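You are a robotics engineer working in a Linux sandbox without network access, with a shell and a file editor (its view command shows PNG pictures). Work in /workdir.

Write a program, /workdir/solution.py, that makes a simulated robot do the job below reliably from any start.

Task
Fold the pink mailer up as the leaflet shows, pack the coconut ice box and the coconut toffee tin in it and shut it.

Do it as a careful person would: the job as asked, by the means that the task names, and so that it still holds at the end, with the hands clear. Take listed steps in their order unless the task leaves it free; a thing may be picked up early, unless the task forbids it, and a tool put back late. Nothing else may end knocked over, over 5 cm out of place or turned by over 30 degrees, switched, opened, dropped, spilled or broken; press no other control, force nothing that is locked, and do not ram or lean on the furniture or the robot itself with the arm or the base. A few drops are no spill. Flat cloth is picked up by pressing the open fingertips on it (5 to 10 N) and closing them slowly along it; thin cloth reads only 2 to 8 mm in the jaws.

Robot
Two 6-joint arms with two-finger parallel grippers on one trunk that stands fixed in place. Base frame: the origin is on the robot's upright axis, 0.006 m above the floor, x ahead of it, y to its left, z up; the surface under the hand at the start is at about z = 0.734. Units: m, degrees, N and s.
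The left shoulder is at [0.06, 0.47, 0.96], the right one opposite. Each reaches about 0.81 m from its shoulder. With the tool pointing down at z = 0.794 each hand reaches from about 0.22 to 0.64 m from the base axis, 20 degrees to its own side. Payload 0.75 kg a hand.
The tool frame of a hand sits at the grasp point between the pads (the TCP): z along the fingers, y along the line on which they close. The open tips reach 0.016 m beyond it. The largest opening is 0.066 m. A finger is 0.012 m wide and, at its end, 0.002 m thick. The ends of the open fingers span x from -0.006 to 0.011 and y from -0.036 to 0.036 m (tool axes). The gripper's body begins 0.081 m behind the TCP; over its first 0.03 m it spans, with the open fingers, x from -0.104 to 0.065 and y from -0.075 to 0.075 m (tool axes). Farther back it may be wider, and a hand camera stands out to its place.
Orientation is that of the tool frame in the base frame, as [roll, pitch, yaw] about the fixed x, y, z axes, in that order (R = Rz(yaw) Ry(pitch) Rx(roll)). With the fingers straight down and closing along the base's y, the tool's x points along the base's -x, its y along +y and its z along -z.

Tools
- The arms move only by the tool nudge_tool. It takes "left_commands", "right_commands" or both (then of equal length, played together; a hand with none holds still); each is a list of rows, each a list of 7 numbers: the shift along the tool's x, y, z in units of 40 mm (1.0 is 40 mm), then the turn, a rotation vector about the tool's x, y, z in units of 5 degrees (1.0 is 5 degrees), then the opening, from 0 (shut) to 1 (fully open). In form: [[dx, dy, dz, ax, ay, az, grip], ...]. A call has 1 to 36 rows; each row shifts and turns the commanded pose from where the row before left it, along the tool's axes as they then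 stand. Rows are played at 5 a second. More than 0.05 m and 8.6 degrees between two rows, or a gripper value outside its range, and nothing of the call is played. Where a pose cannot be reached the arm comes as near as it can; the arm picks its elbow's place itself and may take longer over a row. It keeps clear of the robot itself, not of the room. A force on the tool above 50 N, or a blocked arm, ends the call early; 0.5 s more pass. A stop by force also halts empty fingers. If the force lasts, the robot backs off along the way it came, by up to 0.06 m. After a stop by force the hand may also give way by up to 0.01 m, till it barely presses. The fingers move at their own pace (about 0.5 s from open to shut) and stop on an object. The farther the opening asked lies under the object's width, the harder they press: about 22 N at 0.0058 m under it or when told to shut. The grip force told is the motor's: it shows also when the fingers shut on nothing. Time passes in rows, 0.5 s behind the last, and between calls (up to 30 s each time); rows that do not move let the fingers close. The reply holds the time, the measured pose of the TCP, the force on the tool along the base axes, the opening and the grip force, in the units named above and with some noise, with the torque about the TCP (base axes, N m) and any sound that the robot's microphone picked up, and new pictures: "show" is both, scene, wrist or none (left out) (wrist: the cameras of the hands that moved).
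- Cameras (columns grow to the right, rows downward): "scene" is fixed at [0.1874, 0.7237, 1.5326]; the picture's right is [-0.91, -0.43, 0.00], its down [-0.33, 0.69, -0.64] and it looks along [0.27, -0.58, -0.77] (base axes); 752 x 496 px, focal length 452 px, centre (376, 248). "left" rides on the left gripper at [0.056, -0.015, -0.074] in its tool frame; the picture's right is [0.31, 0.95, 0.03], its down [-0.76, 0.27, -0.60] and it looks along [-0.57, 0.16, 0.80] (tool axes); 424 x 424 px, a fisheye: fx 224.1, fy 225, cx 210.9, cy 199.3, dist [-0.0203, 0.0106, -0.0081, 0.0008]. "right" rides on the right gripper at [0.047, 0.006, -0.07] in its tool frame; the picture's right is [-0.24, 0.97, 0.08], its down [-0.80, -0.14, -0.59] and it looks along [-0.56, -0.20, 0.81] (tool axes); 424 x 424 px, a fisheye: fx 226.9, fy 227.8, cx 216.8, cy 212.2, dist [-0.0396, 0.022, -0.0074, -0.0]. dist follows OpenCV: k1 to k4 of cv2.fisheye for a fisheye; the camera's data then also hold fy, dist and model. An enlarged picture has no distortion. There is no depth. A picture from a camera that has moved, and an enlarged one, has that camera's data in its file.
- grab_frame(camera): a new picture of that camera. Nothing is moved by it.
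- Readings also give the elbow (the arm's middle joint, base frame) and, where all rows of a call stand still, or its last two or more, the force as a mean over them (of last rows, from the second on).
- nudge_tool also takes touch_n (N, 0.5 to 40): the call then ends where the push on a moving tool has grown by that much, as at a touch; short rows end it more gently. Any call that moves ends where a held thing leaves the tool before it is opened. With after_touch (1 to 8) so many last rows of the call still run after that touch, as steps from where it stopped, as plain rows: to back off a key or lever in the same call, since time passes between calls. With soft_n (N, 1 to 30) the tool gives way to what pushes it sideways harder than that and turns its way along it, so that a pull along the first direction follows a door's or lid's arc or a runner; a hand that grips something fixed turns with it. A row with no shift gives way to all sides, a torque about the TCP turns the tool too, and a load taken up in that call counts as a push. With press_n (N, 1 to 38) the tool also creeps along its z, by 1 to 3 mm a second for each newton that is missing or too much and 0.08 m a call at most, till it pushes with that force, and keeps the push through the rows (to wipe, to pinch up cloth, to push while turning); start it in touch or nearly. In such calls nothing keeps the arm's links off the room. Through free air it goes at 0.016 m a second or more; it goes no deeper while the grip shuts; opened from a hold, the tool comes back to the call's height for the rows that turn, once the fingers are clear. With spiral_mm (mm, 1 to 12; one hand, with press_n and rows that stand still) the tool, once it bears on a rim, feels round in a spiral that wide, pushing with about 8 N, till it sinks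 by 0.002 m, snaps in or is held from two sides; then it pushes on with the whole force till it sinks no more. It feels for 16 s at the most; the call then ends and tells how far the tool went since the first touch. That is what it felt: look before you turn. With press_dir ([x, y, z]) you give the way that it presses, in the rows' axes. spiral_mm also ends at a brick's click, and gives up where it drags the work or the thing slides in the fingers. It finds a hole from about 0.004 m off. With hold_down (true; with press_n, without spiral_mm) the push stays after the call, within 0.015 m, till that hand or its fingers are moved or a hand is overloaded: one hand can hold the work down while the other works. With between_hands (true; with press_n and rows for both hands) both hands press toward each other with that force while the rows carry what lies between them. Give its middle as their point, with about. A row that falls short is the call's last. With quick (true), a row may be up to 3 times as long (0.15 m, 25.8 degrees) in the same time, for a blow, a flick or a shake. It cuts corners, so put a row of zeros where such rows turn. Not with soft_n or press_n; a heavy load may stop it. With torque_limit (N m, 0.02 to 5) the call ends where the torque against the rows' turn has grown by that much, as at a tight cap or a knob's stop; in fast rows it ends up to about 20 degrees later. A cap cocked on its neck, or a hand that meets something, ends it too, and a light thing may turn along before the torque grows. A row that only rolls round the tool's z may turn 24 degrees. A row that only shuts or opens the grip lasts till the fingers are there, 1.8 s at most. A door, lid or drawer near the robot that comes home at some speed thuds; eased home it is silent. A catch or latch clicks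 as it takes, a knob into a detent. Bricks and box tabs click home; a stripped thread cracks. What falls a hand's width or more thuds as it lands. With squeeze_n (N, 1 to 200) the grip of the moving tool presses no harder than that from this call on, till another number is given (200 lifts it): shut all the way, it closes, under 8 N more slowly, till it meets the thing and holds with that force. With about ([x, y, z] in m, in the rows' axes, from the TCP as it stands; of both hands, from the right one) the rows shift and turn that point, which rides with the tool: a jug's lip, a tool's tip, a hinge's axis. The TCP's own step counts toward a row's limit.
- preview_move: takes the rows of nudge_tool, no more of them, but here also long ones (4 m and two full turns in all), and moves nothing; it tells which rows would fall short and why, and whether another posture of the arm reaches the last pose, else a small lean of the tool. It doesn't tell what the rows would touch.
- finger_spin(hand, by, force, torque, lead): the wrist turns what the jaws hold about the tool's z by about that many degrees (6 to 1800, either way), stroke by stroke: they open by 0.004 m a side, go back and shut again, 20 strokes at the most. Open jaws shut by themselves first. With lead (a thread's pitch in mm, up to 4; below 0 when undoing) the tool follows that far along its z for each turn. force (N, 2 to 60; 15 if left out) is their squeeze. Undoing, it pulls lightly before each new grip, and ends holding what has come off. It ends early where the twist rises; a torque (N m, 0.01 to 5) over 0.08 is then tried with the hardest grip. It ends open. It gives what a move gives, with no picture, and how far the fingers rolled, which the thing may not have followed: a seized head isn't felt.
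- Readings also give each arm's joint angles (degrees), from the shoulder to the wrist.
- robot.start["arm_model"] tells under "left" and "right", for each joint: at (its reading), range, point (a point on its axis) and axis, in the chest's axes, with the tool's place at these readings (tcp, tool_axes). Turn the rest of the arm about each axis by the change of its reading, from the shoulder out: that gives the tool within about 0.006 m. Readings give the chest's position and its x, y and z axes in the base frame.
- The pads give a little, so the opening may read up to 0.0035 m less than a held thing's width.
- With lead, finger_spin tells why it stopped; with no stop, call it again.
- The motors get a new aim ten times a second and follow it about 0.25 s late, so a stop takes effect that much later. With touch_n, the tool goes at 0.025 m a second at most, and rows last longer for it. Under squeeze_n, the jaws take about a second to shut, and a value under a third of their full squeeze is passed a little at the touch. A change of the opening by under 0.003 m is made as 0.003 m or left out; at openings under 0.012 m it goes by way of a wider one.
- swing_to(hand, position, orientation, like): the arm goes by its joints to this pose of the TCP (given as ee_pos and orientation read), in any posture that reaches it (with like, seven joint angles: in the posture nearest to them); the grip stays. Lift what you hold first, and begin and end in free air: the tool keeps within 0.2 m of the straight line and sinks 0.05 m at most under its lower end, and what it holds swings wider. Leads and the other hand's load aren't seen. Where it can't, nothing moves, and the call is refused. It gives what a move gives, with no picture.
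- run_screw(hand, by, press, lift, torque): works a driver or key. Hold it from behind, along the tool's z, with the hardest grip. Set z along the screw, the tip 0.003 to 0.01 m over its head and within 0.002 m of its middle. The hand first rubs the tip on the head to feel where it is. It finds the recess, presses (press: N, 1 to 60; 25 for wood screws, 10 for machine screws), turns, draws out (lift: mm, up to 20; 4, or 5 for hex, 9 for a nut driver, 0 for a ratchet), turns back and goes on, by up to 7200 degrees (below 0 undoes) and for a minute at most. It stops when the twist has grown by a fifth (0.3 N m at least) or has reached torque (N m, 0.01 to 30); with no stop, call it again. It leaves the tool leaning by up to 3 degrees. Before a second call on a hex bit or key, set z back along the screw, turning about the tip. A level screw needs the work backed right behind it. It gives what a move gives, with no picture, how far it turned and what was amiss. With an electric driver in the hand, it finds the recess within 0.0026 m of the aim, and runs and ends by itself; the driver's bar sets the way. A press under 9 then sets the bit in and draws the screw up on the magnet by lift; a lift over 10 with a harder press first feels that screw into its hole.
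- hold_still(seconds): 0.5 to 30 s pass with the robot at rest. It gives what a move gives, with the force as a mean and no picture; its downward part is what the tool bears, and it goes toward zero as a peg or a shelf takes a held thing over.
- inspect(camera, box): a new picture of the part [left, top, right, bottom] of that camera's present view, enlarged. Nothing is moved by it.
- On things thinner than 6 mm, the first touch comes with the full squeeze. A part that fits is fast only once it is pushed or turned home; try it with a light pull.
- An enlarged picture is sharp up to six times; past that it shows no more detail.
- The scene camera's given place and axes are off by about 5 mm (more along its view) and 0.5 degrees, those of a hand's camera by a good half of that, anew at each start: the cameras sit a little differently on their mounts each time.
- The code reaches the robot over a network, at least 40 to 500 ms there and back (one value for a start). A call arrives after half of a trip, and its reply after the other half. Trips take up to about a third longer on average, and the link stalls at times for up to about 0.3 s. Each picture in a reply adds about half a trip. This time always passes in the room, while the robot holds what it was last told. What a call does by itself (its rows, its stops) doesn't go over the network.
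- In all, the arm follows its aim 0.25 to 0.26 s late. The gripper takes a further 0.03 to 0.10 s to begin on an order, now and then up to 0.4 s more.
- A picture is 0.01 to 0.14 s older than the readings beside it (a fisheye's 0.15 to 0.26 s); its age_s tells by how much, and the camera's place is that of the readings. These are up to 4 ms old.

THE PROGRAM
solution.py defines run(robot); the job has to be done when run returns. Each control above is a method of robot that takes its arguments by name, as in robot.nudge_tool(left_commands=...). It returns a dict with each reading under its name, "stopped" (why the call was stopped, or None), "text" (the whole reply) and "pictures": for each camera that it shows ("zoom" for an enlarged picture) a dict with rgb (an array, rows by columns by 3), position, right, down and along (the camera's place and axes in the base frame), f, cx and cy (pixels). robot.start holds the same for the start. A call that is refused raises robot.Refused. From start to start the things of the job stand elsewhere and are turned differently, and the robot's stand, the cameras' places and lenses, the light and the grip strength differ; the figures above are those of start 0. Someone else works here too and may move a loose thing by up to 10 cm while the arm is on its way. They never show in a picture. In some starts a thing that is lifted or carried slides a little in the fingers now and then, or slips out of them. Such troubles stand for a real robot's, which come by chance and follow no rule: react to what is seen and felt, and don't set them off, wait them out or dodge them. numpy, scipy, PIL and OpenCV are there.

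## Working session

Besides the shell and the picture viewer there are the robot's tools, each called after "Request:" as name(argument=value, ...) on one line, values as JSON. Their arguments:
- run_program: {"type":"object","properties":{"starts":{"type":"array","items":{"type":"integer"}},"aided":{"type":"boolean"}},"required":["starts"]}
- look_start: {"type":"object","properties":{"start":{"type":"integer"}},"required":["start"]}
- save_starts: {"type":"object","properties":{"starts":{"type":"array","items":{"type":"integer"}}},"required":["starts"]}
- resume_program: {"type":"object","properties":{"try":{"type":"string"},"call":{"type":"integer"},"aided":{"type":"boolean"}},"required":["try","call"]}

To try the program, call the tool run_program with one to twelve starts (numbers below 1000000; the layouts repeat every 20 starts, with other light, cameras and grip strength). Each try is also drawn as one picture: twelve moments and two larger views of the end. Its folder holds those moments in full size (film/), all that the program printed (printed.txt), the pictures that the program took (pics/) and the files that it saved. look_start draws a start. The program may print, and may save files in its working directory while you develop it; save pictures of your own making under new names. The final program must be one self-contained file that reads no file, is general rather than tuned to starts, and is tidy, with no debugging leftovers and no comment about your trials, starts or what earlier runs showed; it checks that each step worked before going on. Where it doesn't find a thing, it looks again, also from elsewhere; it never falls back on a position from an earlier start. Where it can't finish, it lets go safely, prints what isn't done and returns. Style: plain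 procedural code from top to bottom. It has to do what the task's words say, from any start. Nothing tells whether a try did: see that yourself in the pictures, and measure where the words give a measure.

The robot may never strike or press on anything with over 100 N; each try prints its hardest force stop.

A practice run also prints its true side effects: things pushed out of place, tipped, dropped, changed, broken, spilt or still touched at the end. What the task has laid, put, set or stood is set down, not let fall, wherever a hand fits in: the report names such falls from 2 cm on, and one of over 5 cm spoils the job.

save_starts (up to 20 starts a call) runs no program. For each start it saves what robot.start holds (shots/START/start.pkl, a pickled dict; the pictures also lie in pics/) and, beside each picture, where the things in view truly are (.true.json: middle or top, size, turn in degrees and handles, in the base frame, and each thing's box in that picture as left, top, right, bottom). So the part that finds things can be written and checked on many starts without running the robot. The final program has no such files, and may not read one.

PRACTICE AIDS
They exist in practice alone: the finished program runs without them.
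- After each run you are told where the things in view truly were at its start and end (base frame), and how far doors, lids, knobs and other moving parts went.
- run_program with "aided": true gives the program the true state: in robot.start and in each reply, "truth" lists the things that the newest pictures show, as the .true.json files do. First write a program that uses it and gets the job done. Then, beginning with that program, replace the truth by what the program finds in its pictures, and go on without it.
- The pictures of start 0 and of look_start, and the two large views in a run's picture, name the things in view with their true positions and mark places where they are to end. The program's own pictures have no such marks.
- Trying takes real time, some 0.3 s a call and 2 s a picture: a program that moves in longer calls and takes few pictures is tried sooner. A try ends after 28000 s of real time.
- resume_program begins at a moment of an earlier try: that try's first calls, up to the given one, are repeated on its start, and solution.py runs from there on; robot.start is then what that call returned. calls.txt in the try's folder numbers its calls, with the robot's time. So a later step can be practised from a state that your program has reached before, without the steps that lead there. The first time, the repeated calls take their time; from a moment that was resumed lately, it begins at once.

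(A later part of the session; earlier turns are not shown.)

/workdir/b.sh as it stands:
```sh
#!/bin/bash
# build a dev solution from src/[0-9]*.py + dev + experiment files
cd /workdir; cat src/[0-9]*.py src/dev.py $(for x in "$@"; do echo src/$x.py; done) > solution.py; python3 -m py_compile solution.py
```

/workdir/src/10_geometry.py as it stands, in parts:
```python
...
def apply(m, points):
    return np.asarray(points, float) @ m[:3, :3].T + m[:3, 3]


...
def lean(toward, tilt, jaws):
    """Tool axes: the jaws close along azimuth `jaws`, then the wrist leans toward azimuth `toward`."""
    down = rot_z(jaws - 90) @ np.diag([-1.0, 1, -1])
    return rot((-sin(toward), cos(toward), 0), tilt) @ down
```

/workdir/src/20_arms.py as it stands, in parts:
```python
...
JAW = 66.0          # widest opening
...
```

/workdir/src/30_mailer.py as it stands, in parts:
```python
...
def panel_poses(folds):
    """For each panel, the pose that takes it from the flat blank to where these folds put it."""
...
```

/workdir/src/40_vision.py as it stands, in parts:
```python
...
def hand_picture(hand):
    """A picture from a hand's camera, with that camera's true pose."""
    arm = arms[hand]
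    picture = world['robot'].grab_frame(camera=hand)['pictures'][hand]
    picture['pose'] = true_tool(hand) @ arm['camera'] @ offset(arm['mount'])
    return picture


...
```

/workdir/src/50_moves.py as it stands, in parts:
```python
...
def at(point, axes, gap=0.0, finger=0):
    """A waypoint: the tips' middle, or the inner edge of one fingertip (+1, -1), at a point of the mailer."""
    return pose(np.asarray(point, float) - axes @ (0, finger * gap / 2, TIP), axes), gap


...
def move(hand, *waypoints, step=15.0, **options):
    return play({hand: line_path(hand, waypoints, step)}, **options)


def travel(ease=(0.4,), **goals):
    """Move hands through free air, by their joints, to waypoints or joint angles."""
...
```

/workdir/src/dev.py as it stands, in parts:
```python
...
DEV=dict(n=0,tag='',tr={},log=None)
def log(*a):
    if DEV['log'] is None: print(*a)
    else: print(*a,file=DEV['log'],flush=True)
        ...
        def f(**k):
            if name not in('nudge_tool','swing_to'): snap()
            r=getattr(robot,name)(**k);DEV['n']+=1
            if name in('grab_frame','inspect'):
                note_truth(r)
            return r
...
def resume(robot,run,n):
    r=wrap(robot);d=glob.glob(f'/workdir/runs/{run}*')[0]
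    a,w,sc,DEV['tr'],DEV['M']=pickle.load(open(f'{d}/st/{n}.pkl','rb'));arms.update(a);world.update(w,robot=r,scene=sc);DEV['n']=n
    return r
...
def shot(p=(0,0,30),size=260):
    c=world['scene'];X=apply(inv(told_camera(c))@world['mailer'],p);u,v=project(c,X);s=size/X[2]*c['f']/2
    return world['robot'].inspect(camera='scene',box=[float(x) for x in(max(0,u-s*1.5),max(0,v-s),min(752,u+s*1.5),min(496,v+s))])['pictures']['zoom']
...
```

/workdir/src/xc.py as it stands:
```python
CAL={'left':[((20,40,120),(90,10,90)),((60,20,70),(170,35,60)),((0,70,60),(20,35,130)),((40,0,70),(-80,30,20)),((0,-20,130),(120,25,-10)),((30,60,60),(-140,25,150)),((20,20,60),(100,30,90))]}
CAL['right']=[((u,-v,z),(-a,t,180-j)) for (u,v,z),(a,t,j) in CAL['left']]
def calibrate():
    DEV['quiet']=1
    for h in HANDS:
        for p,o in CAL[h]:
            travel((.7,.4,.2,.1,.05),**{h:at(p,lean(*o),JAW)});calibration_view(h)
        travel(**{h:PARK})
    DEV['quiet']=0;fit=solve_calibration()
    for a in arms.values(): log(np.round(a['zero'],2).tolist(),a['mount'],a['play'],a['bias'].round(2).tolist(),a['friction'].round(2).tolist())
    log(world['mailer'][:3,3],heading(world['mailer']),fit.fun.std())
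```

```bash
cd /workdir && ./L
```

```text
/workdir/runs/008_start18
      T 2 ([0.323, 0.063, 0.733], 5.0, 0) 
[-1.36, 0.26, 0.28, 2.55, -0.15, -4.13] [-0.8  0.   1.7 -0.3  0.1  0.3] -0.009224312701952501 [0.03, 0.02, 0.0, -0.0, 0.02, 0.03] [0.15, 0.6, 0.35, 0.22, 0.28, 0.13]
[0.47, 0.35, -0.59, -1.32, 0.14, 0.51] [ 1.1 -0.2 -3.8 -0.1 -0.2 -0. ] 0.014781628963378118 [-0.04, 0.01, -0.1, -0.0, 0.18, -0.1] [0.13, 0.59, 0.34, 0.16, 0.25, 0.25]
[324.1  61.9 730.1] 5.227232033210072 0.947435882728184
33 79s  r [  0. -60.  40.] err [-2.8 -0.9  1.3] F [-4 -4  1] w0.0 [ 53  36 101  56  22   0] 
34 81s  r [  0. -60.   6.] err [-1.6  2.  -0.4] F [-4 -4  4] w0.0 [ 53  41  99  65  20 -10] 
35 82s  r [  0. -60.  -8.] err [ 2.3  7.1 12.7] F [-7 -8 16] w0.0 [ 53  42  98  69  19 -14] 
36 85s open15 l [ 82.  115.6  48.5] err [ 0.3 -2.4 -0.2] F [-3  3  2] w66.1 [ 36  27 107  17  37  30] 
37 87s open15 l [ 82.  110.6  13.5] err [-0.4 -0.2 -0.1] F [-3  3  3] w66.1 [ 37  32 107  19  32  27] 
38 88s open15 l [ 82.  110.6   9.5] err [-0.6  0.2 -1.6] F [-3  2  3] w66.1 [ 37  33 107  19  32  27] 
39 88s open15 l [ 82.  110.6   7.5] err [-0.4 -0.2 -0. ] F [-4  3  6] w66.1 [ 37  33 107  19  32  27] 
40 90s open15 l [ 82.  103.6   8.5] err [-1.5  1.4 -0.3] F [-3  3  2] w66.1 [ 38  33 106  19  32  28] 
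41 91s open15 l [82.  98.6  8.5] err [-1.1  2.5 -0.8] F [-4  6  2] w66.1 [ 38  34 105  18  33  29] 
42 92s open15 l [82.  94.6  8.5] err [-0.7  6.1 -1.3] F [-5 10  6] w66.1 [ 38  34 105  18  33  30] 
44 93s open15 l [82.  94.6 12.5] err [-0.3  6.5 -4.3] F [ 1  5 -3] w66.1 [ 38  34 105  17  33  30] 
      T 45 ([0.323, 0.063, 0.733], 5.0, 0) LBE=1
46 95s open15 l [82.  93.6 18.5] err [-0.2  6.8 -5. ] F [ 0  6 -4] w66.1 [ 38  33 104  17  35  31] 
      T 47 ([0.323, 0.063, 0.733], 5.0, 0) LBE=7
48 97s open15 l [82.  90.6 28.5] err [ 0.   8.  -4.8] F [ 0  5 -4] w66.1 [ 38  32 104  16  36  32] 
      T 49 ([0.323, 0.063, 0.733], 5.0, 0) LBE=18
50 98s open15 l [ 82.  115.6  28.5] err [-1.7 -1.8 -0.1] F [ 4 -4 -3] w66.1 [ 37  30 108  19  34  28] 
      T 51 ([0.323, 0.063, 0.733], 5.0, 0) LBE=3
52 100s open15 l [ 82.  115.6  68.5] err [-1.2 -0.2 -1.6] F [-1  0 -4] w66.1 [ 36  25 107  16  40  31] 
53 102s open50 l [186.  120.3  65.3] err [-3.2  0.3 -0.7] F [-3  1  2] w66.1 [ 16  38  99  69  50 -30] 
54 104s open50 l [186.  115.3  30.3] err [-1.5  0.7 -0.4] F [-4  2  2] w66.1 [ 16  44  98  73  48 -34] 
55 105s open50 l [186.  115.3  26.3] err [-0.7  0.3  0.3] F [-2  2  3] w66.1 [ 16  44  97  73  48 -35] 
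56 106s open50 l [186.  115.3  24.3] err [-0.9  0.2  0.5] F [-4  1  2] w66.1 [ 16  45  97  73  48 -35] 
57 107s open50 l [186.  108.3  25.3] err [-0.7  1.2 -0.4] F [-4  2  2] w66.1 [ 17  45  97  73  48 -34] 
58 108s open50 l [186.  103.3  25.3] err [ 1.7  3.4 -1. ] F [-4  7  4] w66.1 [ 17  45  96  73  47 -34] 
59 109s open50 l [186.   99.3  25.3] err [ 2.9  6.9 -0.9] F [-3  7  3] w66.1 [ 17  45  96  73  47 -34] 
61 111s open50 l [186.   99.3  29.3] err [-0.2  6.8 -3.7] F [ 5  2 -5] w66.1 [ 17  45  96  73  47 -34] 
63 112s open50 l [186.   98.3  35.3] err [ 0.2  7.  -3.7] F [ 4  2 -4] w66.1 [ 17  44  96  73  47 -33] 
      T 64 ([0.324, 0.063, 0.733], 5.0, 0) LBE=3 LW=6
65 114s open50 l [186.   95.3  45.3] err [ 0.6  8.3 -5.3] F [ 2  5 -4] w66.1 [ 18  43  96  71  47 -31] 
      T 66 ([0.324, 0.063, 0.733], 5.0, 0) back=1 LBE=3 LW=14
67 116s open50 l [186.  120.3  45.3] err [-1.4  0.2  0.6] F [ 5 -2 -4] w66.1 [ 16  41  98  71  49 -33] 
      T 68 ([0.324, 0.063, 0.733], 5.0, 0) LBE=3
69 117s open50 l [186.  120.3  85.3] err [-1.1  0.7  1.3] F [ 5 -2 -3] w66.1 [ 15  36  99  67  51 -27] 
70 120s shut30 l [  0.  229.3  40. ] err [ 1.4 -2.6  1.8] F [ 4 -1 -3] w0.0 [ 19  14 143  70  29 -39] 
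71 121s shut30 l [  0.  224.3   5. ] err [-2.4  0.1 -1.2] F [-2  2  3] w0.0 [ 20  23 143  86  27 -57] 
72 122s shut30 l [  0.  224.3   1. ] err [-2.4 -0.4 -1.4] F [-2  2  3] w0.0 [ 20  24 143  88  27 -59] 
73 123s shut30 l [  0.  224.3  -1. ] err [-2.2 -0.5  0.4] F [-7  7 15] w0.0 [ 20  24 143  88  27 -60] 
74 124s shut30 l [ -0.  217.3  -0. ] err [ 1.4 -0.6  1.4] F [ 0  0 -2] w0.0 [ 21  24 142  88  27 -58] 
75 125s shut30 l [ -0.  212.3  -0. ] err [ 0.1  2.3 -0.4] F [-3  9  9] w0.0 [ 22  24 141  88  27 -57] 
76 126s shut30 l [ -0.  208.3  -0. ] err [ 0.4  6.  -0.5] F [-5 17 19] w0.0 [ 22  24 141  88  27 -56] 
78 128s shut30 l [ -0.  208.3   4. ] err [-0.6  6.4 -2.5] F [ 4  8 -4] w0.0 [ 22  24 142  87  26 -55] 
      T 79 ([0.324, 0.063, 0.733], 5.0, 0) LBE=3 LO=1
80 130s shut30 l [ -0.  207.3  10. ] err [-0.6  7.2 -4.9] F [ 5 10 -5] w0.0 [ 22  23 142  85  26 -53] 
      T 81 ([0.324, 0.063, 0.733], 5.0, 0) LBE=3 LO=1 LT=1 LI=1
82 132s shut30 l [ -0.  204.3  20. ] err [-2.4  1.4 -1.7] F [-1  0 -4] w0.0 [ 24  20 141  80  27 -47] 
      T 83 ([0.324, 0.063, 0.733], 5.0, 0) LBE=3 LT=0 LI=1
84 133s shut30 l [  0.  229.3  20. ] err [-0.9 -0.4 -1.3] F [ 4 -2 -3] w0.0 [ 19  19 143  79  28 -50] 
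86 135s shut30 l [ -0.  229.3  60. ] err [-0.7  1.  -0.9] F [-1  1 -4] w0.0 [ 19  10 143  62  31 -31] 
```

```bash
cd /workdir
cat > src/x2.py <<'E'
def on(panel,p,**f): return apply(panel_poses({k.replace('_',' '):v for k,v in f.items()})[panel],p)
def run(robot):
    robot=resume(robot,'008',35);DEV['quiet']=1
    R=lean(90,15,90);u=82;v=132.5
    travel(left=at((u,v+15,40),R,JAW,1))
    move('left',at((u,v+8,0),R,JAW,1),step=8);move('left',at((u,v-6,0),R,JAW,1),step=3)
    E=lambda a,r,z=0: at(on('left back ear',(u,80+r,z),left_back_ear=a),R,JAW,1)
    DEV['quiet']=0
    for a0,a1 in((0,30),(30,55)):
        move('left',*[E(a,46.5) for a in range(a0+5,a1+1,5)],step=3);hand_picture('left')
    DEV['quiet']=1
    move('left',E(55,65));hand_picture('left')
    prev=55
    for top in (90,120,150):
        R=lean(90,15,90)
        E=lambda a,r,z=0: at(on('left back ear',(u,80+r,z),left_back_ear=a),lean(90,np.interp(a,(0,90,150),(45,25,0)),90),0,1)
        a0=DEV['tr']['left back ear']-8
        move('left',*[E(a,68) for a in np.linspace(prev,a0,6)],E(a0,47),*[E(a,47) for a in np.linspace(a0,top,12)],step=8);shot((80,100,20))
        if top==90: robot.hold_still(seconds=5)
        move('left',*[E(a,r) for a,r in zip(np.linspace(top,top-70,6),(47,47,47,47,50,68))]);shot((80,100,20));prev=top-70
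        robot.hold_still(seconds=5);shot((80,100,20))
    move('left',at((60,150,100),lean(90,15,90),JAW,1))
    R=lean(90,15,90);u=0;v=214.3
    travel(left=at((u,v+15,40),R,JAW,1))
    move('left',at((u,v+8,0),R,JAW,1),step=8);move('left',at((u,v-4,0),R,JAW,1),step=3)
    E=lambda a,r,z=0: at(on('left top',(u,r,z),left_top=a),R,JAW,1)
    DEV['quiet']=0
    for a0,a1 in((0,15),(15,30),(30,55),(55,80),(80,105)):
        move('left',*[E(a,209) for a in range(a0+5,a1+1,5)],step=3);shot((0,150,20))
    move('left',E(105,235));shot((0,150,20))
E
./b.sh x2
```

```text
(no output)
```

Request:
resume_program(try="008_start18", call=35, aided=true)

```text
start 18: the program ran to its end; ended at 167 s after 44 calls; force stops 0; side effects: gift is still touched; picture: runs/009_start18/film.png
truly, at the start (base frame, m): pink mailer middle [0.323, 0.063, 0.733], turned -85.0 degrees; coconut ice box middle [0.456, -0.249, 0.745], turned -77.0 degrees; pink mailer inside top [0.327, 0.063, 0.734], turned -85.0 degrees; coconut toffee tin middle [0.392, -0.268, 0.745], turned -129.0 degrees; black sweets tray middle [0.434, -0.258, 0.737], turned -94.0 degrees; pink mailer back wall middle [0.411, 0.071, 0.733], turned to -0.0 degrees (shut 90.0, open 0.0); pink mailer left outer wall middle [0.312, 0.177, 0.733], turned to -0.0 degrees (shut 90.0, open 0.0); pink mailer left back ear middle [0.399, 0.175, 0.733], turned to 0.0 degrees (shut 90.0, open 0.0); pink mailer front wall middle [0.236, 0.054, 0.733], turned to 0.0 degrees (shut 90.0, open 0.0); pink mailer left wall top middle [0.309, 0.212, 0.733], turned to 0.0 degrees (shut 90.0, open 0.0); pink mailer left front ear middle [0.227, 0.159, 0.733], turned to -0.0 degrees (shut 90.0, open 0.0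); pink mailer left inner wall middle [0.306, 0.246, 0.733], turned to 0.0 degrees (shut 90.0, open 0.0); pink mailer right inner wall middle [0.34, -0.121, 0.733], turned to 0.0 degrees (shut 90.0, open 0.0); pink mailer right outer wall middle [0.334, -0.052, 0.733], turned to -0.0 degrees (shut 90.0, open 0.0); pink mailer right back ear middle [0.419, -0.034, 0.733], turned to 0.0 degrees (shut 90.0, open 0.0); pink mailer lid middle [0.497, 0.079, 0.733], turned to -0.0 degrees (shut 90.0, open 0.0)
truly, at the end (base frame, m): pink mailer middle [0.323, 0.063, 0.733], turned -85.0 degrees; coconut ice box middle [0.456, -0.249, 0.745], turned -77.0 degrees; pink mailer inside top [0.327, 0.063, 0.734], turned -85.0 degrees; coconut toffee tin middle [0.392, -0.268, 0.745], turned -129.0 degrees; pink mailer right outer wall middle [0.334, -0.052, 0.733], turned to 0.0 degrees (shut 90.0, open 0.0); pink mailer right wall top middle [0.338, -0.086, 0.733], turned to -0.0 degrees (shut 90.0, open 0.0); pink mailer right front ear middle [0.247, -0.05, 0.733], turned to 0.0 degrees (shut 90.0, open 0.0); pink mailer right back ear middle [0.42, -0.033, 0.733], turned to 0.0 degrees (shut 90.0, open 0.0); pink mailer front wall middle [0.236, 0.055, 0.733], turned to 0.0 degrees (shut 90.0, open 0.0); pink mailer back wall middle [0.411, 0.071, 0.733], turned to 0.0 degrees (shut 90.0, open 0.0); pink mailer left outer wall middle [0.312, 0.177, 0.733], turned to 0.0 degrees (shut 90.0, open 0.0); pink mailer left wall top middle [0.309, 0.212, 0.733], turned to -0.4 degrees (shut 90.0, open 0.0); pink mailer left back ear middle [0.401, 0.156, 0.757], turned to 78.5 degrees (shut 90.0, open 0.0); pink mailer left inner wall middle [0.306, 0.242, 0.749], turned to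 31.1 degrees (shut 90.0, open 0.0); pink mailer right inner wall middle [0.341, -0.12, 0.733], turned to -0.0 degrees (shut 90.0, open 0.0); pink mailer left front ear middle [0.227, 0.159, 0.733], turned to -0.0 degrees (shut 90.0, open 0.0)
truly, parts that move: pink mailer back wall turns from 90 (shut) to 0 (open) degrees: -0 at the start, -0 to -0 on the way, 0 at the end; pink mailer left outer wall turns from 90 (shut) to 0 (open) degrees: -0 at the start, -0 to 2.1 on the way, 0 at the end; pink mailer left back ear turns from 90 (shut) to 0 (open) degrees: 0 at the start, 0 to 150.3 on the way, 78.5 at the end; pink mailer front wall turns from 90 (shut) to 0 (open) degrees: 0 at the start, 0 to 0 on the way, 0 at the end; pink mailer left wall top turns from 90 (shut) to 0 (open) degrees: 0 at the start, -0.4 to 13.8 on the way, -0.4 at the end; pink mailer left front ear turns from 90 (shut) to 0 (open) degrees: -0 at the start, -0 to -0 on the way, -0 at the end; pink mailer left inner wall turns from 90 (shut) to 0 (open) degrees: 0 at the start, 0 to 42.7 on the way, 31.1 at the end; pink mailer right inner wall turns from 90 (shut) to 0 (open) degrees: 0 at the start, 0 to 0 on the way, -0 at the end
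```

```bash
cd /workdir && ./L
```

```text
/workdir/runs/009_start18
39 92s  l [82.  89.1 32. ] err [-0.   8.1 -4.6] F [ 0  8 -3] w66.1 [ 38  32 104  16  36  32] 
      T 40 ([0.323, 0.063, 0.733], 5.0, 0) LBE=24
41 95s  l [82.  76.  47.3] err [0.4 2.  4.8] F [-3  6  4] w66.1 [ 40  30 101  15  40  36] 
      T 42 ([0.323, 0.063, 0.733], 5.0, 0) LBE=57
      T 44 ([0.323, 0.063, 0.733], 5.0, 0) LBE=26
      T 46 ([0.323, 0.063, 0.733], 5.0, 0) LBE=90
      T 49 ([0.323, 0.063, 0.733], 5.0, 0) LBE=51
      T 53 ([0.323, 0.063, 0.733], 5.0, 0) LBE=121
      T 55 ([0.323, 0.063, 0.733], 5.0, 0) LBE=62
      T 59 ([0.323, 0.063, 0.733], 5.0, 0) LBE=150
      T 61 ([0.323, 0.063, 0.733], 5.0, 0) LBE=78
68 154s  l [  0.  175.4  24.8] err [-2.1  5.4 -2.4] F [ 1  6 -4] w66.1 [ 37  19 132  29  23  17] 
      T 69 ([0.323, 0.063, 0.733], 5.0, 0) LBE=78 LO=2 LT=4 LI=4
70 156s  l [  0.  169.5  40. ] err [-1.7  5.6 -2.3] F [ 0  8 -1] w66.1 [ 38  16 131  24  26  22] 
      T 71 ([0.323, 0.063, 0.733], 5.0, 0) LBE=78 LT=14 LI=14
72 159s  l [  0.  151.7  60.4] err [-1.5  3.8  0.4] F [1 6 0] w66.1 [ 41  14 128  19  30  30] 
      T 73 ([0.323, 0.063, 0.733], 5.0, 0) LBE=78 LT=13 LI=43
74 162s  l [  0.  127.   71.3] err [-2.7  1.5 -0.2] F [-2  3  2] w66.1 [ 44  15 123  17  32  36] 
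      T 75 ([0.323, 0.063, 0.733], 5.0, 0) LBE=78 LI=31
76 165s  l [ 0.  99.9 70.8] err [-2.2  0.4  0.8] F [-3  5  0] w66.1 [ 47  17 118  15  34  41] 
78 167s  l [ 0.  93.2 95.9] err [-0.6  2.2 -1.7] F [ 1  0 -3] w66.1 [ 47  15 116  13  37  44] 
```

```bash
cd /workdir && head -2 runs/009*/calls.txt; tail -1 runs/009*/calls.txt; cat >> src/xc.py <<'E'
def on(panel,p,**f): return apply(panel_poses({k.replace('_',' '):v for k,v in f.items()})[panel],p)
E
cat > src/x2.py <<'E'
def run(robot):
    robot=resume(robot,'009',46);DEV['quiet']=1
    u=82
    E=lambda a,r,z=0: at(on('left back ear',(u,80+r,z),left_back_ear=a),lean(90,np.interp(a,(0,90,150),(45,25,0)),90),0,1)
    def arc(a,b): move('left',*[E(x,47) for x in np.linspace(a,b,6)],step=12);shot((80,100,20))
    arc(90,35)
    for hold in (0,0,10,30,60):
        log('hold',hold);arc(35,90)
        for k in range(0,hold,30): robot.hold_still(seconds=min(30,hold))
        arc(90,35)
    robot.hold_still(seconds=30);log('waited');shot((80,100,20))
    for top,hold in ((150,0),(150,10),(172,0),(178,0)):
        log(top,hold);arc(35,90);arc(90,top)
        if hold: robot.hold_still(seconds=hold)
        arc(top,90);arc(90,35)
    robot.hold_still(seconds=30);log('waited');shot((80,100,20))
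E
./b.sh xc x2
```

```text
1 1.7 s swing_to
2 3.1 s swing_to
79 166.8 s inspect
```

Request:
resume_program(try="009_start18", call=46, aided=true)

```text
start 18: the program ran to its end; ended at 342 s after 63 calls; force stops 0; side effects: gift is still touched; picture: runs/010_start18/film.png
truly, at the start (base frame, m): pink mailer middle [0.323, 0.063, 0.733], turned -85.0 degrees; coconut ice box middle [0.456, -0.249, 0.745], turned -77.0 degrees; pink mailer inside top [0.327, 0.063, 0.734], turned -85.0 degrees; coconut toffee tin middle [0.392, -0.268, 0.745], turned -129.0 degrees; black sweets tray middle [0.434, -0.258, 0.737], turned -94.0 degrees; pink mailer back wall middle [0.411, 0.071, 0.733], turned to -0.0 degrees (shut 90.0, open 0.0); pink mailer left outer wall middle [0.312, 0.177, 0.733], turned to -0.0 degrees (shut 90.0, open 0.0); pink mailer left back ear middle [0.399, 0.175, 0.733], turned to 0.0 degrees (shut 90.0, open 0.0); pink mailer front wall middle [0.236, 0.054, 0.733], turned to 0.0 degrees (shut 90.0, open 0.0); pink mailer left wall top middle [0.309, 0.212, 0.733], turned to 0.0 degrees (shut 90.0, open 0.0); pink mailer left front ear middle [0.227, 0.159, 0.733], turned to -0.0 degrees (shut 90.0, open 0.0); pink mailer left inner wall middle [0.306, 0.246, 0.733], turned to 0.0 degrees (shut 90.0, open 0.0); pink mailer right inner wall middle [0.34, -0.121, 0.733], turned to 0.0 degrees (shut 90.0, open 0.0); pink mailer right outer wall middle [0.334, -0.052, 0.733], turned to -0.0 degrees (shut 90.0, open 0.0); pink mailer right back ear middle [0.419, -0.034, 0.733], turned to 0.0 degrees (shut 90.0, open 0.0); pink mailer lid middle [0.497, 0.079, 0.733], turned to -0.0 degrees (shut 90.0, open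 0.0)
truly, at the end (base frame, m): pink mailer middle [0.324, 0.063, 0.733], turned -85.0 degrees; coconut ice box middle [0.456, -0.249, 0.745], turned -77.0 degrees; pink mailer inside top [0.328, 0.064, 0.734], turned -85.0 degrees; coconut toffee tin middle [0.392, -0.268, 0.745], turned -129.0 degrees; pink mailer left back ear middle [0.403, 0.148, 0.758], turned to 98.0 degrees (shut 90.0, open 0.0); pink mailer right outer wall middle [0.335, -0.051, 0.733], turned to 0.0 degrees (shut 90.0, open 0.0); pink mailer right wall top middle [0.338, -0.086, 0.733], turned to -0.0 degrees (shut 90.0, open 0.0); pink mailer left outer wall middle [0.313, 0.178, 0.733], turned to -0.0 degrees (shut 90.0, open 0.0); pink mailer left wall top middle [0.309, 0.212, 0.733], turned to -0.0 degrees (shut 90.0, open 0.0); pink mailer right back ear middle [0.42, -0.033, 0.733], turned to 0.0 degrees (shut 90.0, open 0.0); pink mailer right front ear middle [0.247, -0.05, 0.733], turned to 0.0 degrees (shut 90.0, open 0.0); pink mailer left lid wing middle [0.489, 0.175, 0.733], turned to 0.0 degrees (shut 90.0, open 0.0); pink mailer left inner wall middle [0.306, 0.247, 0.733], turned to 0.0 degrees (shut 90.0, open 0.0); pink mailer front wall middle [0.236, 0.055, 0.733], turned to 0.0 degrees (shut 90.0, open 0.0); pink mailer back wall middle [0.411, 0.072, 0.733], turned to -0.0 degrees (shut 90.0, open 0.0); pink mailer right inner wall middle [0.341, -0.12, 0.733], turned to 0.0 degrees (shut 90.0, open 0.0)
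truly, parts that move: pink mailer back wall turns from 90 (shut) to 0 (open) degrees: -0 at the start, -0 to -0 on the way, -0 at the end; pink mailer left outer wall turns from 90 (shut) to 0 (open) degrees: -0 at the start, -0 to -0 on the way, -0 at the end; pink mailer left back ear turns from 90 (shut) to 0 (open) degrees: 0 at the start, 0 to 172 on the way, 98 at the end; pink mailer front wall turns from 90 (shut) to 0 (open) degrees: 0 at the start, 0 to 0 on the way, 0 at the end; pink mailer left wall top turns from 90 (shut) to 0 (open) degrees: 0 at the start, 0 to 0 on the way, -0 at the end; pink mailer left front ear turns from 90 (shut) to 0 (open) degrees: -0 at the start, -0 to -0 on the way, -0 at the end; pink mailer left inner wall turns from 90 (shut) to 0 (open) degrees: 0 at the start, 0 to 0 on the way, 0 at the end; pink mailer right inner wall turns from 90 (shut) to 0 (open) degrees: 0 at the start, 0 to 0 on the way, 0 at the end
```

```bash
cd /workdir && ./L | sed 's/(\[.*\], 5.0, 0)//' | tr -s ' \n' ' '
```

```text
/workdir/runs/010_start18 T 48 LBE=45 hold 0 T 50 LBE=91 T 52 LBE=48 hold 0 T 54 LBE=92 T 56 LBE=50 hold 10 T 58 LBE=92 T 61 LBE=54 hold 30 T 63 LBE=90 T 66 LBE=54 hold 60 T 68 LBE=90 T 72 LBE=54 waited T 74 LBE=54 150 0 T 76 LBE=90 T 78 LBE=148 T 80 LBE=94 T 82 LBE=77 150 10 T 84 LBE=91 T 86 LBE=148 T 89 LBE=93 T 91 LBE=87 172 0 T 93 LBE=91 T 95 LBE=169 T 97 LBE=94 178 0 T 103 LBE=172 T 105 LBE=98 waited 
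```

```bash
cd /workdir && ls . src my runs && cat b.sh L && wc -l src/*
```

```text
.:
L
__pycache__
b.sh
my
pics
runs
shots
solution.py
src
start0

my:
a.png
b.png
c.png
cal.py
e1.py
e2.py
env.py
id.py
kin.py
lib0.py
m0.png
m12.png
m16.png
m4.png
m8.png
mm.py
model.py
mont.py
pnp.pkl
pnp.py
rect.py
t.py

runs:
002_start6
003_start18
004_start18
005_start18
005_start19
006_start18
007_start18
008_start18
009_start18
010_start18

src:
10_geometry.py
20_arms.py
30_mailer.py
40_vision.py
50_moves.py
dev.py
x1.py
x2.py
xc.py
#!/bin/bash
# build a dev solution from src/[0-9]*.py + dev + experiment files
cd /workdir; cat src/[0-9]*.py src/dev.py $(for x in "$@"; do echo src/$x.py; done) > solution.py; python3 -m py_compile solution.py
#!/bin/bash
# show the log of the newest run
d=$(ls -d /workdir/runs/* | tail -1); echo $d; cut -c1-${W:-200} $d/log.txt | tail -n ${1:-200}
   78 src/10_geometry.py
  175 src/20_arms.py
   68 src/30_mailer.py
  114 src/40_vision.py
   62 src/50_moves.py
   51 src/dev.py
   25 src/x1.py
   16 src/x2.py
   12 src/xc.py
  601 total
```

```bash
cd /workdir && cat src/10_geometry.py src/20_arms.py src/30_mailer.py
```

```text
import cv2
import numpy as np
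from scipy.optimize import least_squares
from scipy.spatial.transform import Rotation

# ---------------------------------------------------------------- geometry (mm, degrees)

RAD = np.pi / 180
inv = np.linalg.inv
norm = np.linalg.norm


def sin(a):
    return np.sin(a * RAD)


def cos(a):
    return np.cos(a * RAD)


def unit(v):
    v = np.asarray(v, float)
    return v / np.maximum(norm(v, axis=-1, keepdims=True), 1e-12)


def skew(a):
    return np.array([[0, -a[2], a[1]], [a[2], 0, -a[0]], [-a[1], a[0], 0]])


def rot(axis, angle):
    k = skew(axis)
    return np.eye(3) + sin(angle) * k + (1 - cos(angle)) * k @ k


def rot_z(angle):
    return rot((0, 0, 1), angle)


def pose(p, r=np.eye(3)):
    m = np.eye(4)
    m[:3, :3], m[:3, 3] = r, p
    return m


def offset(x):
    """The pose for a shift x[:3] and a rotation vector x[3:]."""
    return pose(x[:3], rot(unit(x[3:6]), norm(x[3:6])))


def twist(a, b):
    """Shift and rotation vector that lead from pose a to pose b."""
    return np.r_[b[:3, 3] - a[:3, 3], Rotation.from_matrix(b[:3, :3] @ a[:3, :3].T).as_rotvec() / RAD]


def apply(m, points):
    return np.asarray(points, float) @ m[:3, :3].T + m[:3, 3]


def level_pose(x):
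    """The pose for x, y, z and a turn about the upright."""
    return pose(x[:3], rot_z(x[3]))


def heading(m):
    return np.arctan2(m[1, 0], m[0, 0]) / RAD


def squared_up(columns):
    u, _, vt = np.linalg.svd(np.column_stack(columns))
    return u @ vt


def lean(toward, tilt, jaws):
    """Tool axes: the jaws close along azimuth `jaws`, then the wrist leans toward azimuth `toward`."""
    down = rot_z(jaws - 90) @ np.diag([-1.0, 1, -1])
    return rot((-sin(toward), cos(toward), 0), tilt) @ down


# ---------------------------------------------------------------- the arms

HANDS = ('left', 'right')
TIP = 16.0          # the fingertips lie this far beyond the TCP
JAW = 66.0          # widest opening
PARK = np.array([8.0, -15, 115, 0, 78, 8])
FRICTION = np.array([0.16, 0.55, 0.42, 0.2, 0.32, 0.21])     # lag of each joint behind its aim
FRICTION_PER_LOAD = np.array([0, 0.075, 0, 0, 0, 0])
SAG_PER_LOAD = np.array([0, -0.175, -0.10, -0.54, -0.2, 0])

arms = {}
world = {}


def make_arm(start, hand):
    m, six = start['arm_model'][hand], [0, 1, 3, 4, 5, 6]
    chest = 1000 * np.array(start['chest position'])
    return dict(at=np.array(m['at'])[six], limits=np.array(m['range'])[six],
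                point=1000 * np.array(m['point'])[six] + chest, axis=unit(np.array(m['axis'])[six]),
                tool=pose(1000 * np.array(m['tcp']) + chest, squared_up(m['tool_axes'])),
                zero=np.zeros(6), play=0.15, mount=np.zeros(6), way=np.zeros(6), slack=np.zeros(6),
                friction=FRICTION.copy(), bias=np.zeros(6), lags=[], views=[], gap=JAW)


def forward(arm, q):
    """Tool pose, Jacobian and joint places for the joint angles q."""
    r, t = np.eye(3), np.zeros(3)
    points, axes = np.zeros((6, 3)), np.zeros((6, 3))
    for i in range(6):
        points[i], axes[i] = r @ arm['point'][i] + t, r @ arm['axis'][i]
        r = r @ rot(arm['axis'][i], q[i] - arm['at'][i])
        t = points[i] - r @ arm['point'][i]
    tool = pose(t, r) @ arm['tool']
    return tool, np.vstack([np.cross(axes, tool[:3, 3] - points).T * RAD, axes.T]), points


def inverse(arm, goal, q):
    """Joint angles near q for the tool pose; the fingertips' place counts more than their lean."""
    q, weight = q.copy(), np.array([1, 1, 1, 0.3, 0.3, 0.3])
    low, high = arm['limits'][:, 0] + 6, arm['limits'][:, 1] - 5
    low[2] = 16
    reach = pose((0, 0, TIP))
    for _ in range(25):
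        tool, jac, _ = forward(arm, q)
        miss = twist(tool @ reach, goal @ reach)
        jac[:3] -= skew(tool[:3, 2] * TIP) @ jac[3:] * RAD
        jac *= weight[:, None]
        for _ in range(2):
            step = np.linalg.solve(jac.T @ jac + 0.002 * np.eye(6), jac.T @ (miss * weight))
            jac[:, ((q <= low) & (step < 0)) | ((q >= high) & (step > 0))] = 0
        if np.abs(step).max() < 0.01:
            break
        q = np.clip(q + step * min(1, 20 / np.abs(step).max()), low, high)
    return q, miss


def gravity_load(arm, q):
    tool, jac, p = forward(arm, q)
    masses = ((0.3 * p[1] + 0.7 * p[2], 7.7, 1), (0.4 * p[2] + 0.6 * p[4], 7.3, 2),
              (0.45 * tool[:3, 3] + 0.55 * p[4], 9.3, 4))
    return sum(weight / 1000 * (np.cross(at - p, (0, 0, -1)) * jac[3:].T).sum(1) * (np.arange(6) <= last)
               for at, weight, last in masses)


def lag(arm, q, way):
    """How far the aim has to lead each joint to keep it moving that way."""
    load = gravity_load(arm, q)
    return way * (arm['friction'] + FRICTION_PER_LOAD * np.abs(load)) + SAG_PER_LOAD * load + arm['bias']


def read_pose(reply, hand):
    return pose(1000 * np.array(reply[hand + '_ee_pos']),
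                Rotation.from_euler('xyz', reply[hand + '_orientation'], degrees=True).as_matrix())


def take_readings(reply):
    world['reply'] = reply
    for hand, arm in arms.items():
        q = np.delete(reply[hand + '_joint angles'], 2)
        tool, jac, _ = forward(arm, q)
        arm['read_tool'] = read_pose(reply, hand)
        q += np.linalg.solve(jac.T @ jac + 4 * np.eye(6), jac.T @ twist(tool, arm['read_tool']))
        arm['read'] = q
        arm['width'] = 1000 * reply[hand + '_gripper_width']


def true_joints(arm):
    return arm['read'] + arm['zero'] - arm['play'] * arm['slack']


def true_tool(hand):
    return forward(arms[hand], true_joints(arms[hand]))[0]


def swing(hand, q):
    """Swing to a posture; this also makes the robot's aim known."""
    arm = arms[hand]
    arm['aim'] = forward(arm, q)[0]
    arm['way'] = arm['slack'] = np.sign(q - arm['read'])
    angles = Rotation.from_matrix(arm['aim'][:3, :3]).as_euler('xyz', degrees=True)
    take_readings(world['robot'].swing_to(hand=hand, position=(arm['aim'][:3, 3] / 1000).tolist(),
                                          orientation=angles.tolist(), like=np.insert(q, 2, 0).tolist()))
    arm['q'] = true_joints(arm)


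def row_between(a, b, gap):
    step = twist(np.eye(4), inv(a) @ b)
    return [*(step[:3] / 40).tolist(), *(step[3:] / 5).tolist(), float(np.clip(gap / JAW, 0, 1))]


def play(paths, **options):
    """Run the hands together through lists of (true joint angles, jaw gap), one entry a row."""
    plan = []
    state = {hand: {key: arms[hand][key] for key in ('q', 'way', 'slack', 'aim', 'gap')} for hand in paths}
    for i in range(max(len(path) for path in paths.values())):
        before, state, parts = state, {}, 1
        for hand, path in paths.items():
            arm, old = arms[hand], before[hand]
            q, gap = path[min(i, len(path) - 1)]
            way = np.clip(old['way'] + (q - old['q']) / 0.04, -1, 1)
            read = q - arm['zero'] + arm['play'] * way
            aim = forward(arm, read + lag(arm, read, way))[0]
            state[hand] = dict(q=q, way=way, slack=way, aim=aim, gap=gap)
            step = twist(old['aim'], aim)
            parts = max(parts, int(norm(step[:3]) / 49) + 1, int(norm(step[3:]) / 8.5) + 1)
        for k in range(1, parts):
            plan.append({hand: dict(state[hand], aim=blend(before[hand]['aim'], state[hand]['aim'], k / parts))
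                         for hand in paths})
        plan.append(state)
    for chunk in np.array_split(plan, (len(plan) + 35) // 36):
        rows = {hand + '_commands': [] for hand in paths}
        for state in chunk:
            for hand in paths:
                rows[hand + '_commands'].append(row_between(arms[hand]['aim'], state[hand]['aim'], state[hand]['gap']))
                arms[hand].update(state[hand])
        reply = world['robot'].nudge_tool(**rows, **options)
        take_readings(reply)
        short = [hand for hand in paths if hand + ' hand out of reach' in reply['text']]
        for hand in paths if reply['stopped'] else short:
            arm = arms[hand]
            ahead = 0 if reply['stopped'] else lag(arm, arm['read'], arm['way'])
            arm.update(aim=forward(arm, arm['read'] + ahead)[0], q=true_joints(arm))
        if reply['stopped'] or short:
            return False
    return True


def blend(a, b, share):
    step = twist(a, b) * share
    return pose(a[:3, 3] + step[:3], offset(step)[:3, :3] @ a[:3, :3])


def joint_path(arm, start, end, gap, ease, step=40):
    """Rows for a straight line in joint space that slows down at its end."""
    tools = [forward(arm, start + (end - start) * k / 6)[0] for k in range(7)]
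    moves = np.array([twist(a, b) for a, b in zip(tools, tools[1:])])
    n = max(norm(moves[:, :3], axis=1).sum() / step, norm(moves[:, 3:], axis=1).sum() / 7.5,
            np.abs(end - start).max() / 11)
    n = int(n) + 1
    shares = np.cumsum([1] * n + list(ease)) / (n + sum(ease))
    return [(start + (end - start) * share, gap) for share in shares]


def learn_lag(hand):
    """After a move through free air, refine the model of friction and sag."""
    arm = arms[hand]
    wanted = arm['q'] - arm['zero'] + arm['play'] * arm['way']
    arm['lags'].append((arm['way'], wanted - arm['read'] + arm['bias'] + arm['way'] * (arm['friction'] - FRICTION),
                        forward(arm, wanted)[1] / np.array([0.8, 0.8, 0.8, 0.15, 0.15, 0.15])[:, None]))
    a = np.vstack([jac @ np.hstack([np.eye(6), np.diag(way)]) for way, _, jac in arm['lags']])
    b = np.hstack([jac @ miss for _, miss, jac in arm['lags']])
    x = np.linalg.solve(a.T @ a + np.diag([4] * 6 + [60] * 6), a.T @ b)
    arm['bias'], arm['friction'] = x[:6], FRICTION + x[6:]


# ---------------------------------------------------------------- the mailer
# Its frame lies under the middle of its floor: u runs toward the lid, v to the left, z up.

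BOARD = 3.0
SIDES = {'left': 1, 'right': -1}


def mirrored(half):
    return half + [(u, -v) for u, v in half[::-1]]


def make_panels():
    """name: (parent, point on the crease, axis of the fold, clockwise outline on the flat blank)"""
    panels = {
        'floor': (None, (0, 0), (1, 0), mirrored([(-56.5, 83.3), (56.5, 83.3)])),
        'front': ('floor', (-56.5, 0), (0, 1),
                  mirrored([(-109.5, 2), (-112.5, 7.5), (-120, 11), (-120, 80), (-56.5, 80)])),
        'back': ('floor', (56.5, 0), (0, -1), mirrored([(56.5, 80), (119.7, 80)])),
        'lid': ('back', (119.7, 0), (0, -1), mirrored([(119.7, 72.5), (229.7, 72.5)])),
        'tuck': ('lid', (229.7, 0), (0, -1),
                 mirrored([(229.7, 67.5), (268, 67.5), (277, 64.5), (283.5, 58), (286.5, 49)]))}
    ear = [(59.5, 80), (59.5, 129), (64, 132.5), (102, 132.5), (116, 107), (118, 80)]
    inner = [(19, 214.3), (22, 217.7), (37.5, 217.7), (40.5, 214.3), (51.5, 214.3), (53.5, 153.3)]
    wing = [(121.5, 72.5), (127, 88), (137, 102), (151, 115), (168.5, 126.5), (203.5, 126.5), (222.5, 72.5)]
    for side, s in SIDES.items():
        for name, parent, crease, outline in (
                ('front ear', 'front', 80, [(-u, v) for u, v in ear[::-1]]),
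                ('back ear', 'back', 80, ear),
                ('outer', 'floor', 83.3,
                 [(-56.5, 83.3), (-57.8, 90), (-57.8, 146.5), (57.8, 146.5), (57.8, 90), (56.5, 83.3)]),
                ('top', side + ' outer', 146.5, [(-54, 146.5), (-54, 153.3), (54, 153.3), (54, 146.5)]),
                ('inner', side + ' top', 153.3, [(-u, v) for u, v in inner[::-1]] + inner),
                ('wing', 'lid', 72.5, wing)):
            panels[side + ' ' + name] = (parent, (0, s * crease), (s, 0), [(u, s * v) for u, v in outline][::s])
    return panels


PANELS = make_panels()


def panel_poses(folds):
    """For each panel, the pose that takes it from the flat blank to where these folds put it."""
    poses = {}
    for name, (parent, point, axis, _) in PANELS.items():
        r, pivot = rot((*axis, 0), folds.get(name, 0)), np.array([*point, BOARD / 2])
        poses[name] = poses.get(parent, np.eye(4)) @ pose(pivot - r @ pivot, r)
    return poses


def make_rim(step=5):
    """Points along the cut edges of the blank: panel, place, direction along the edge."""
    names, points, along = [], [], []
    for name, (_, _, _, outline) in PANELS.items():
        for a, b in zip(np.array(outline), np.roll(outline, -1, 0)):
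            d, count = unit(b - a), int(norm(b - a) // step)
            for i in range(count):
                p = a + (b - a) * (i + 0.5) / count
                beyond = (p[0] - 4 * d[1], p[1] + 4 * d[0])
                if all(cv2.pointPolygonTest(np.float32(other[3]), beyond, True) < -1 for other in PANELS.values()):
                    names.append(name)
                    points.append((*p, BOARD))
                    along.append((*d, 0))
    return np.array(names), np.array(points), np.array(along)


RIM_PANEL, RIM_POINT, RIM_ALONG = make_rim()
```

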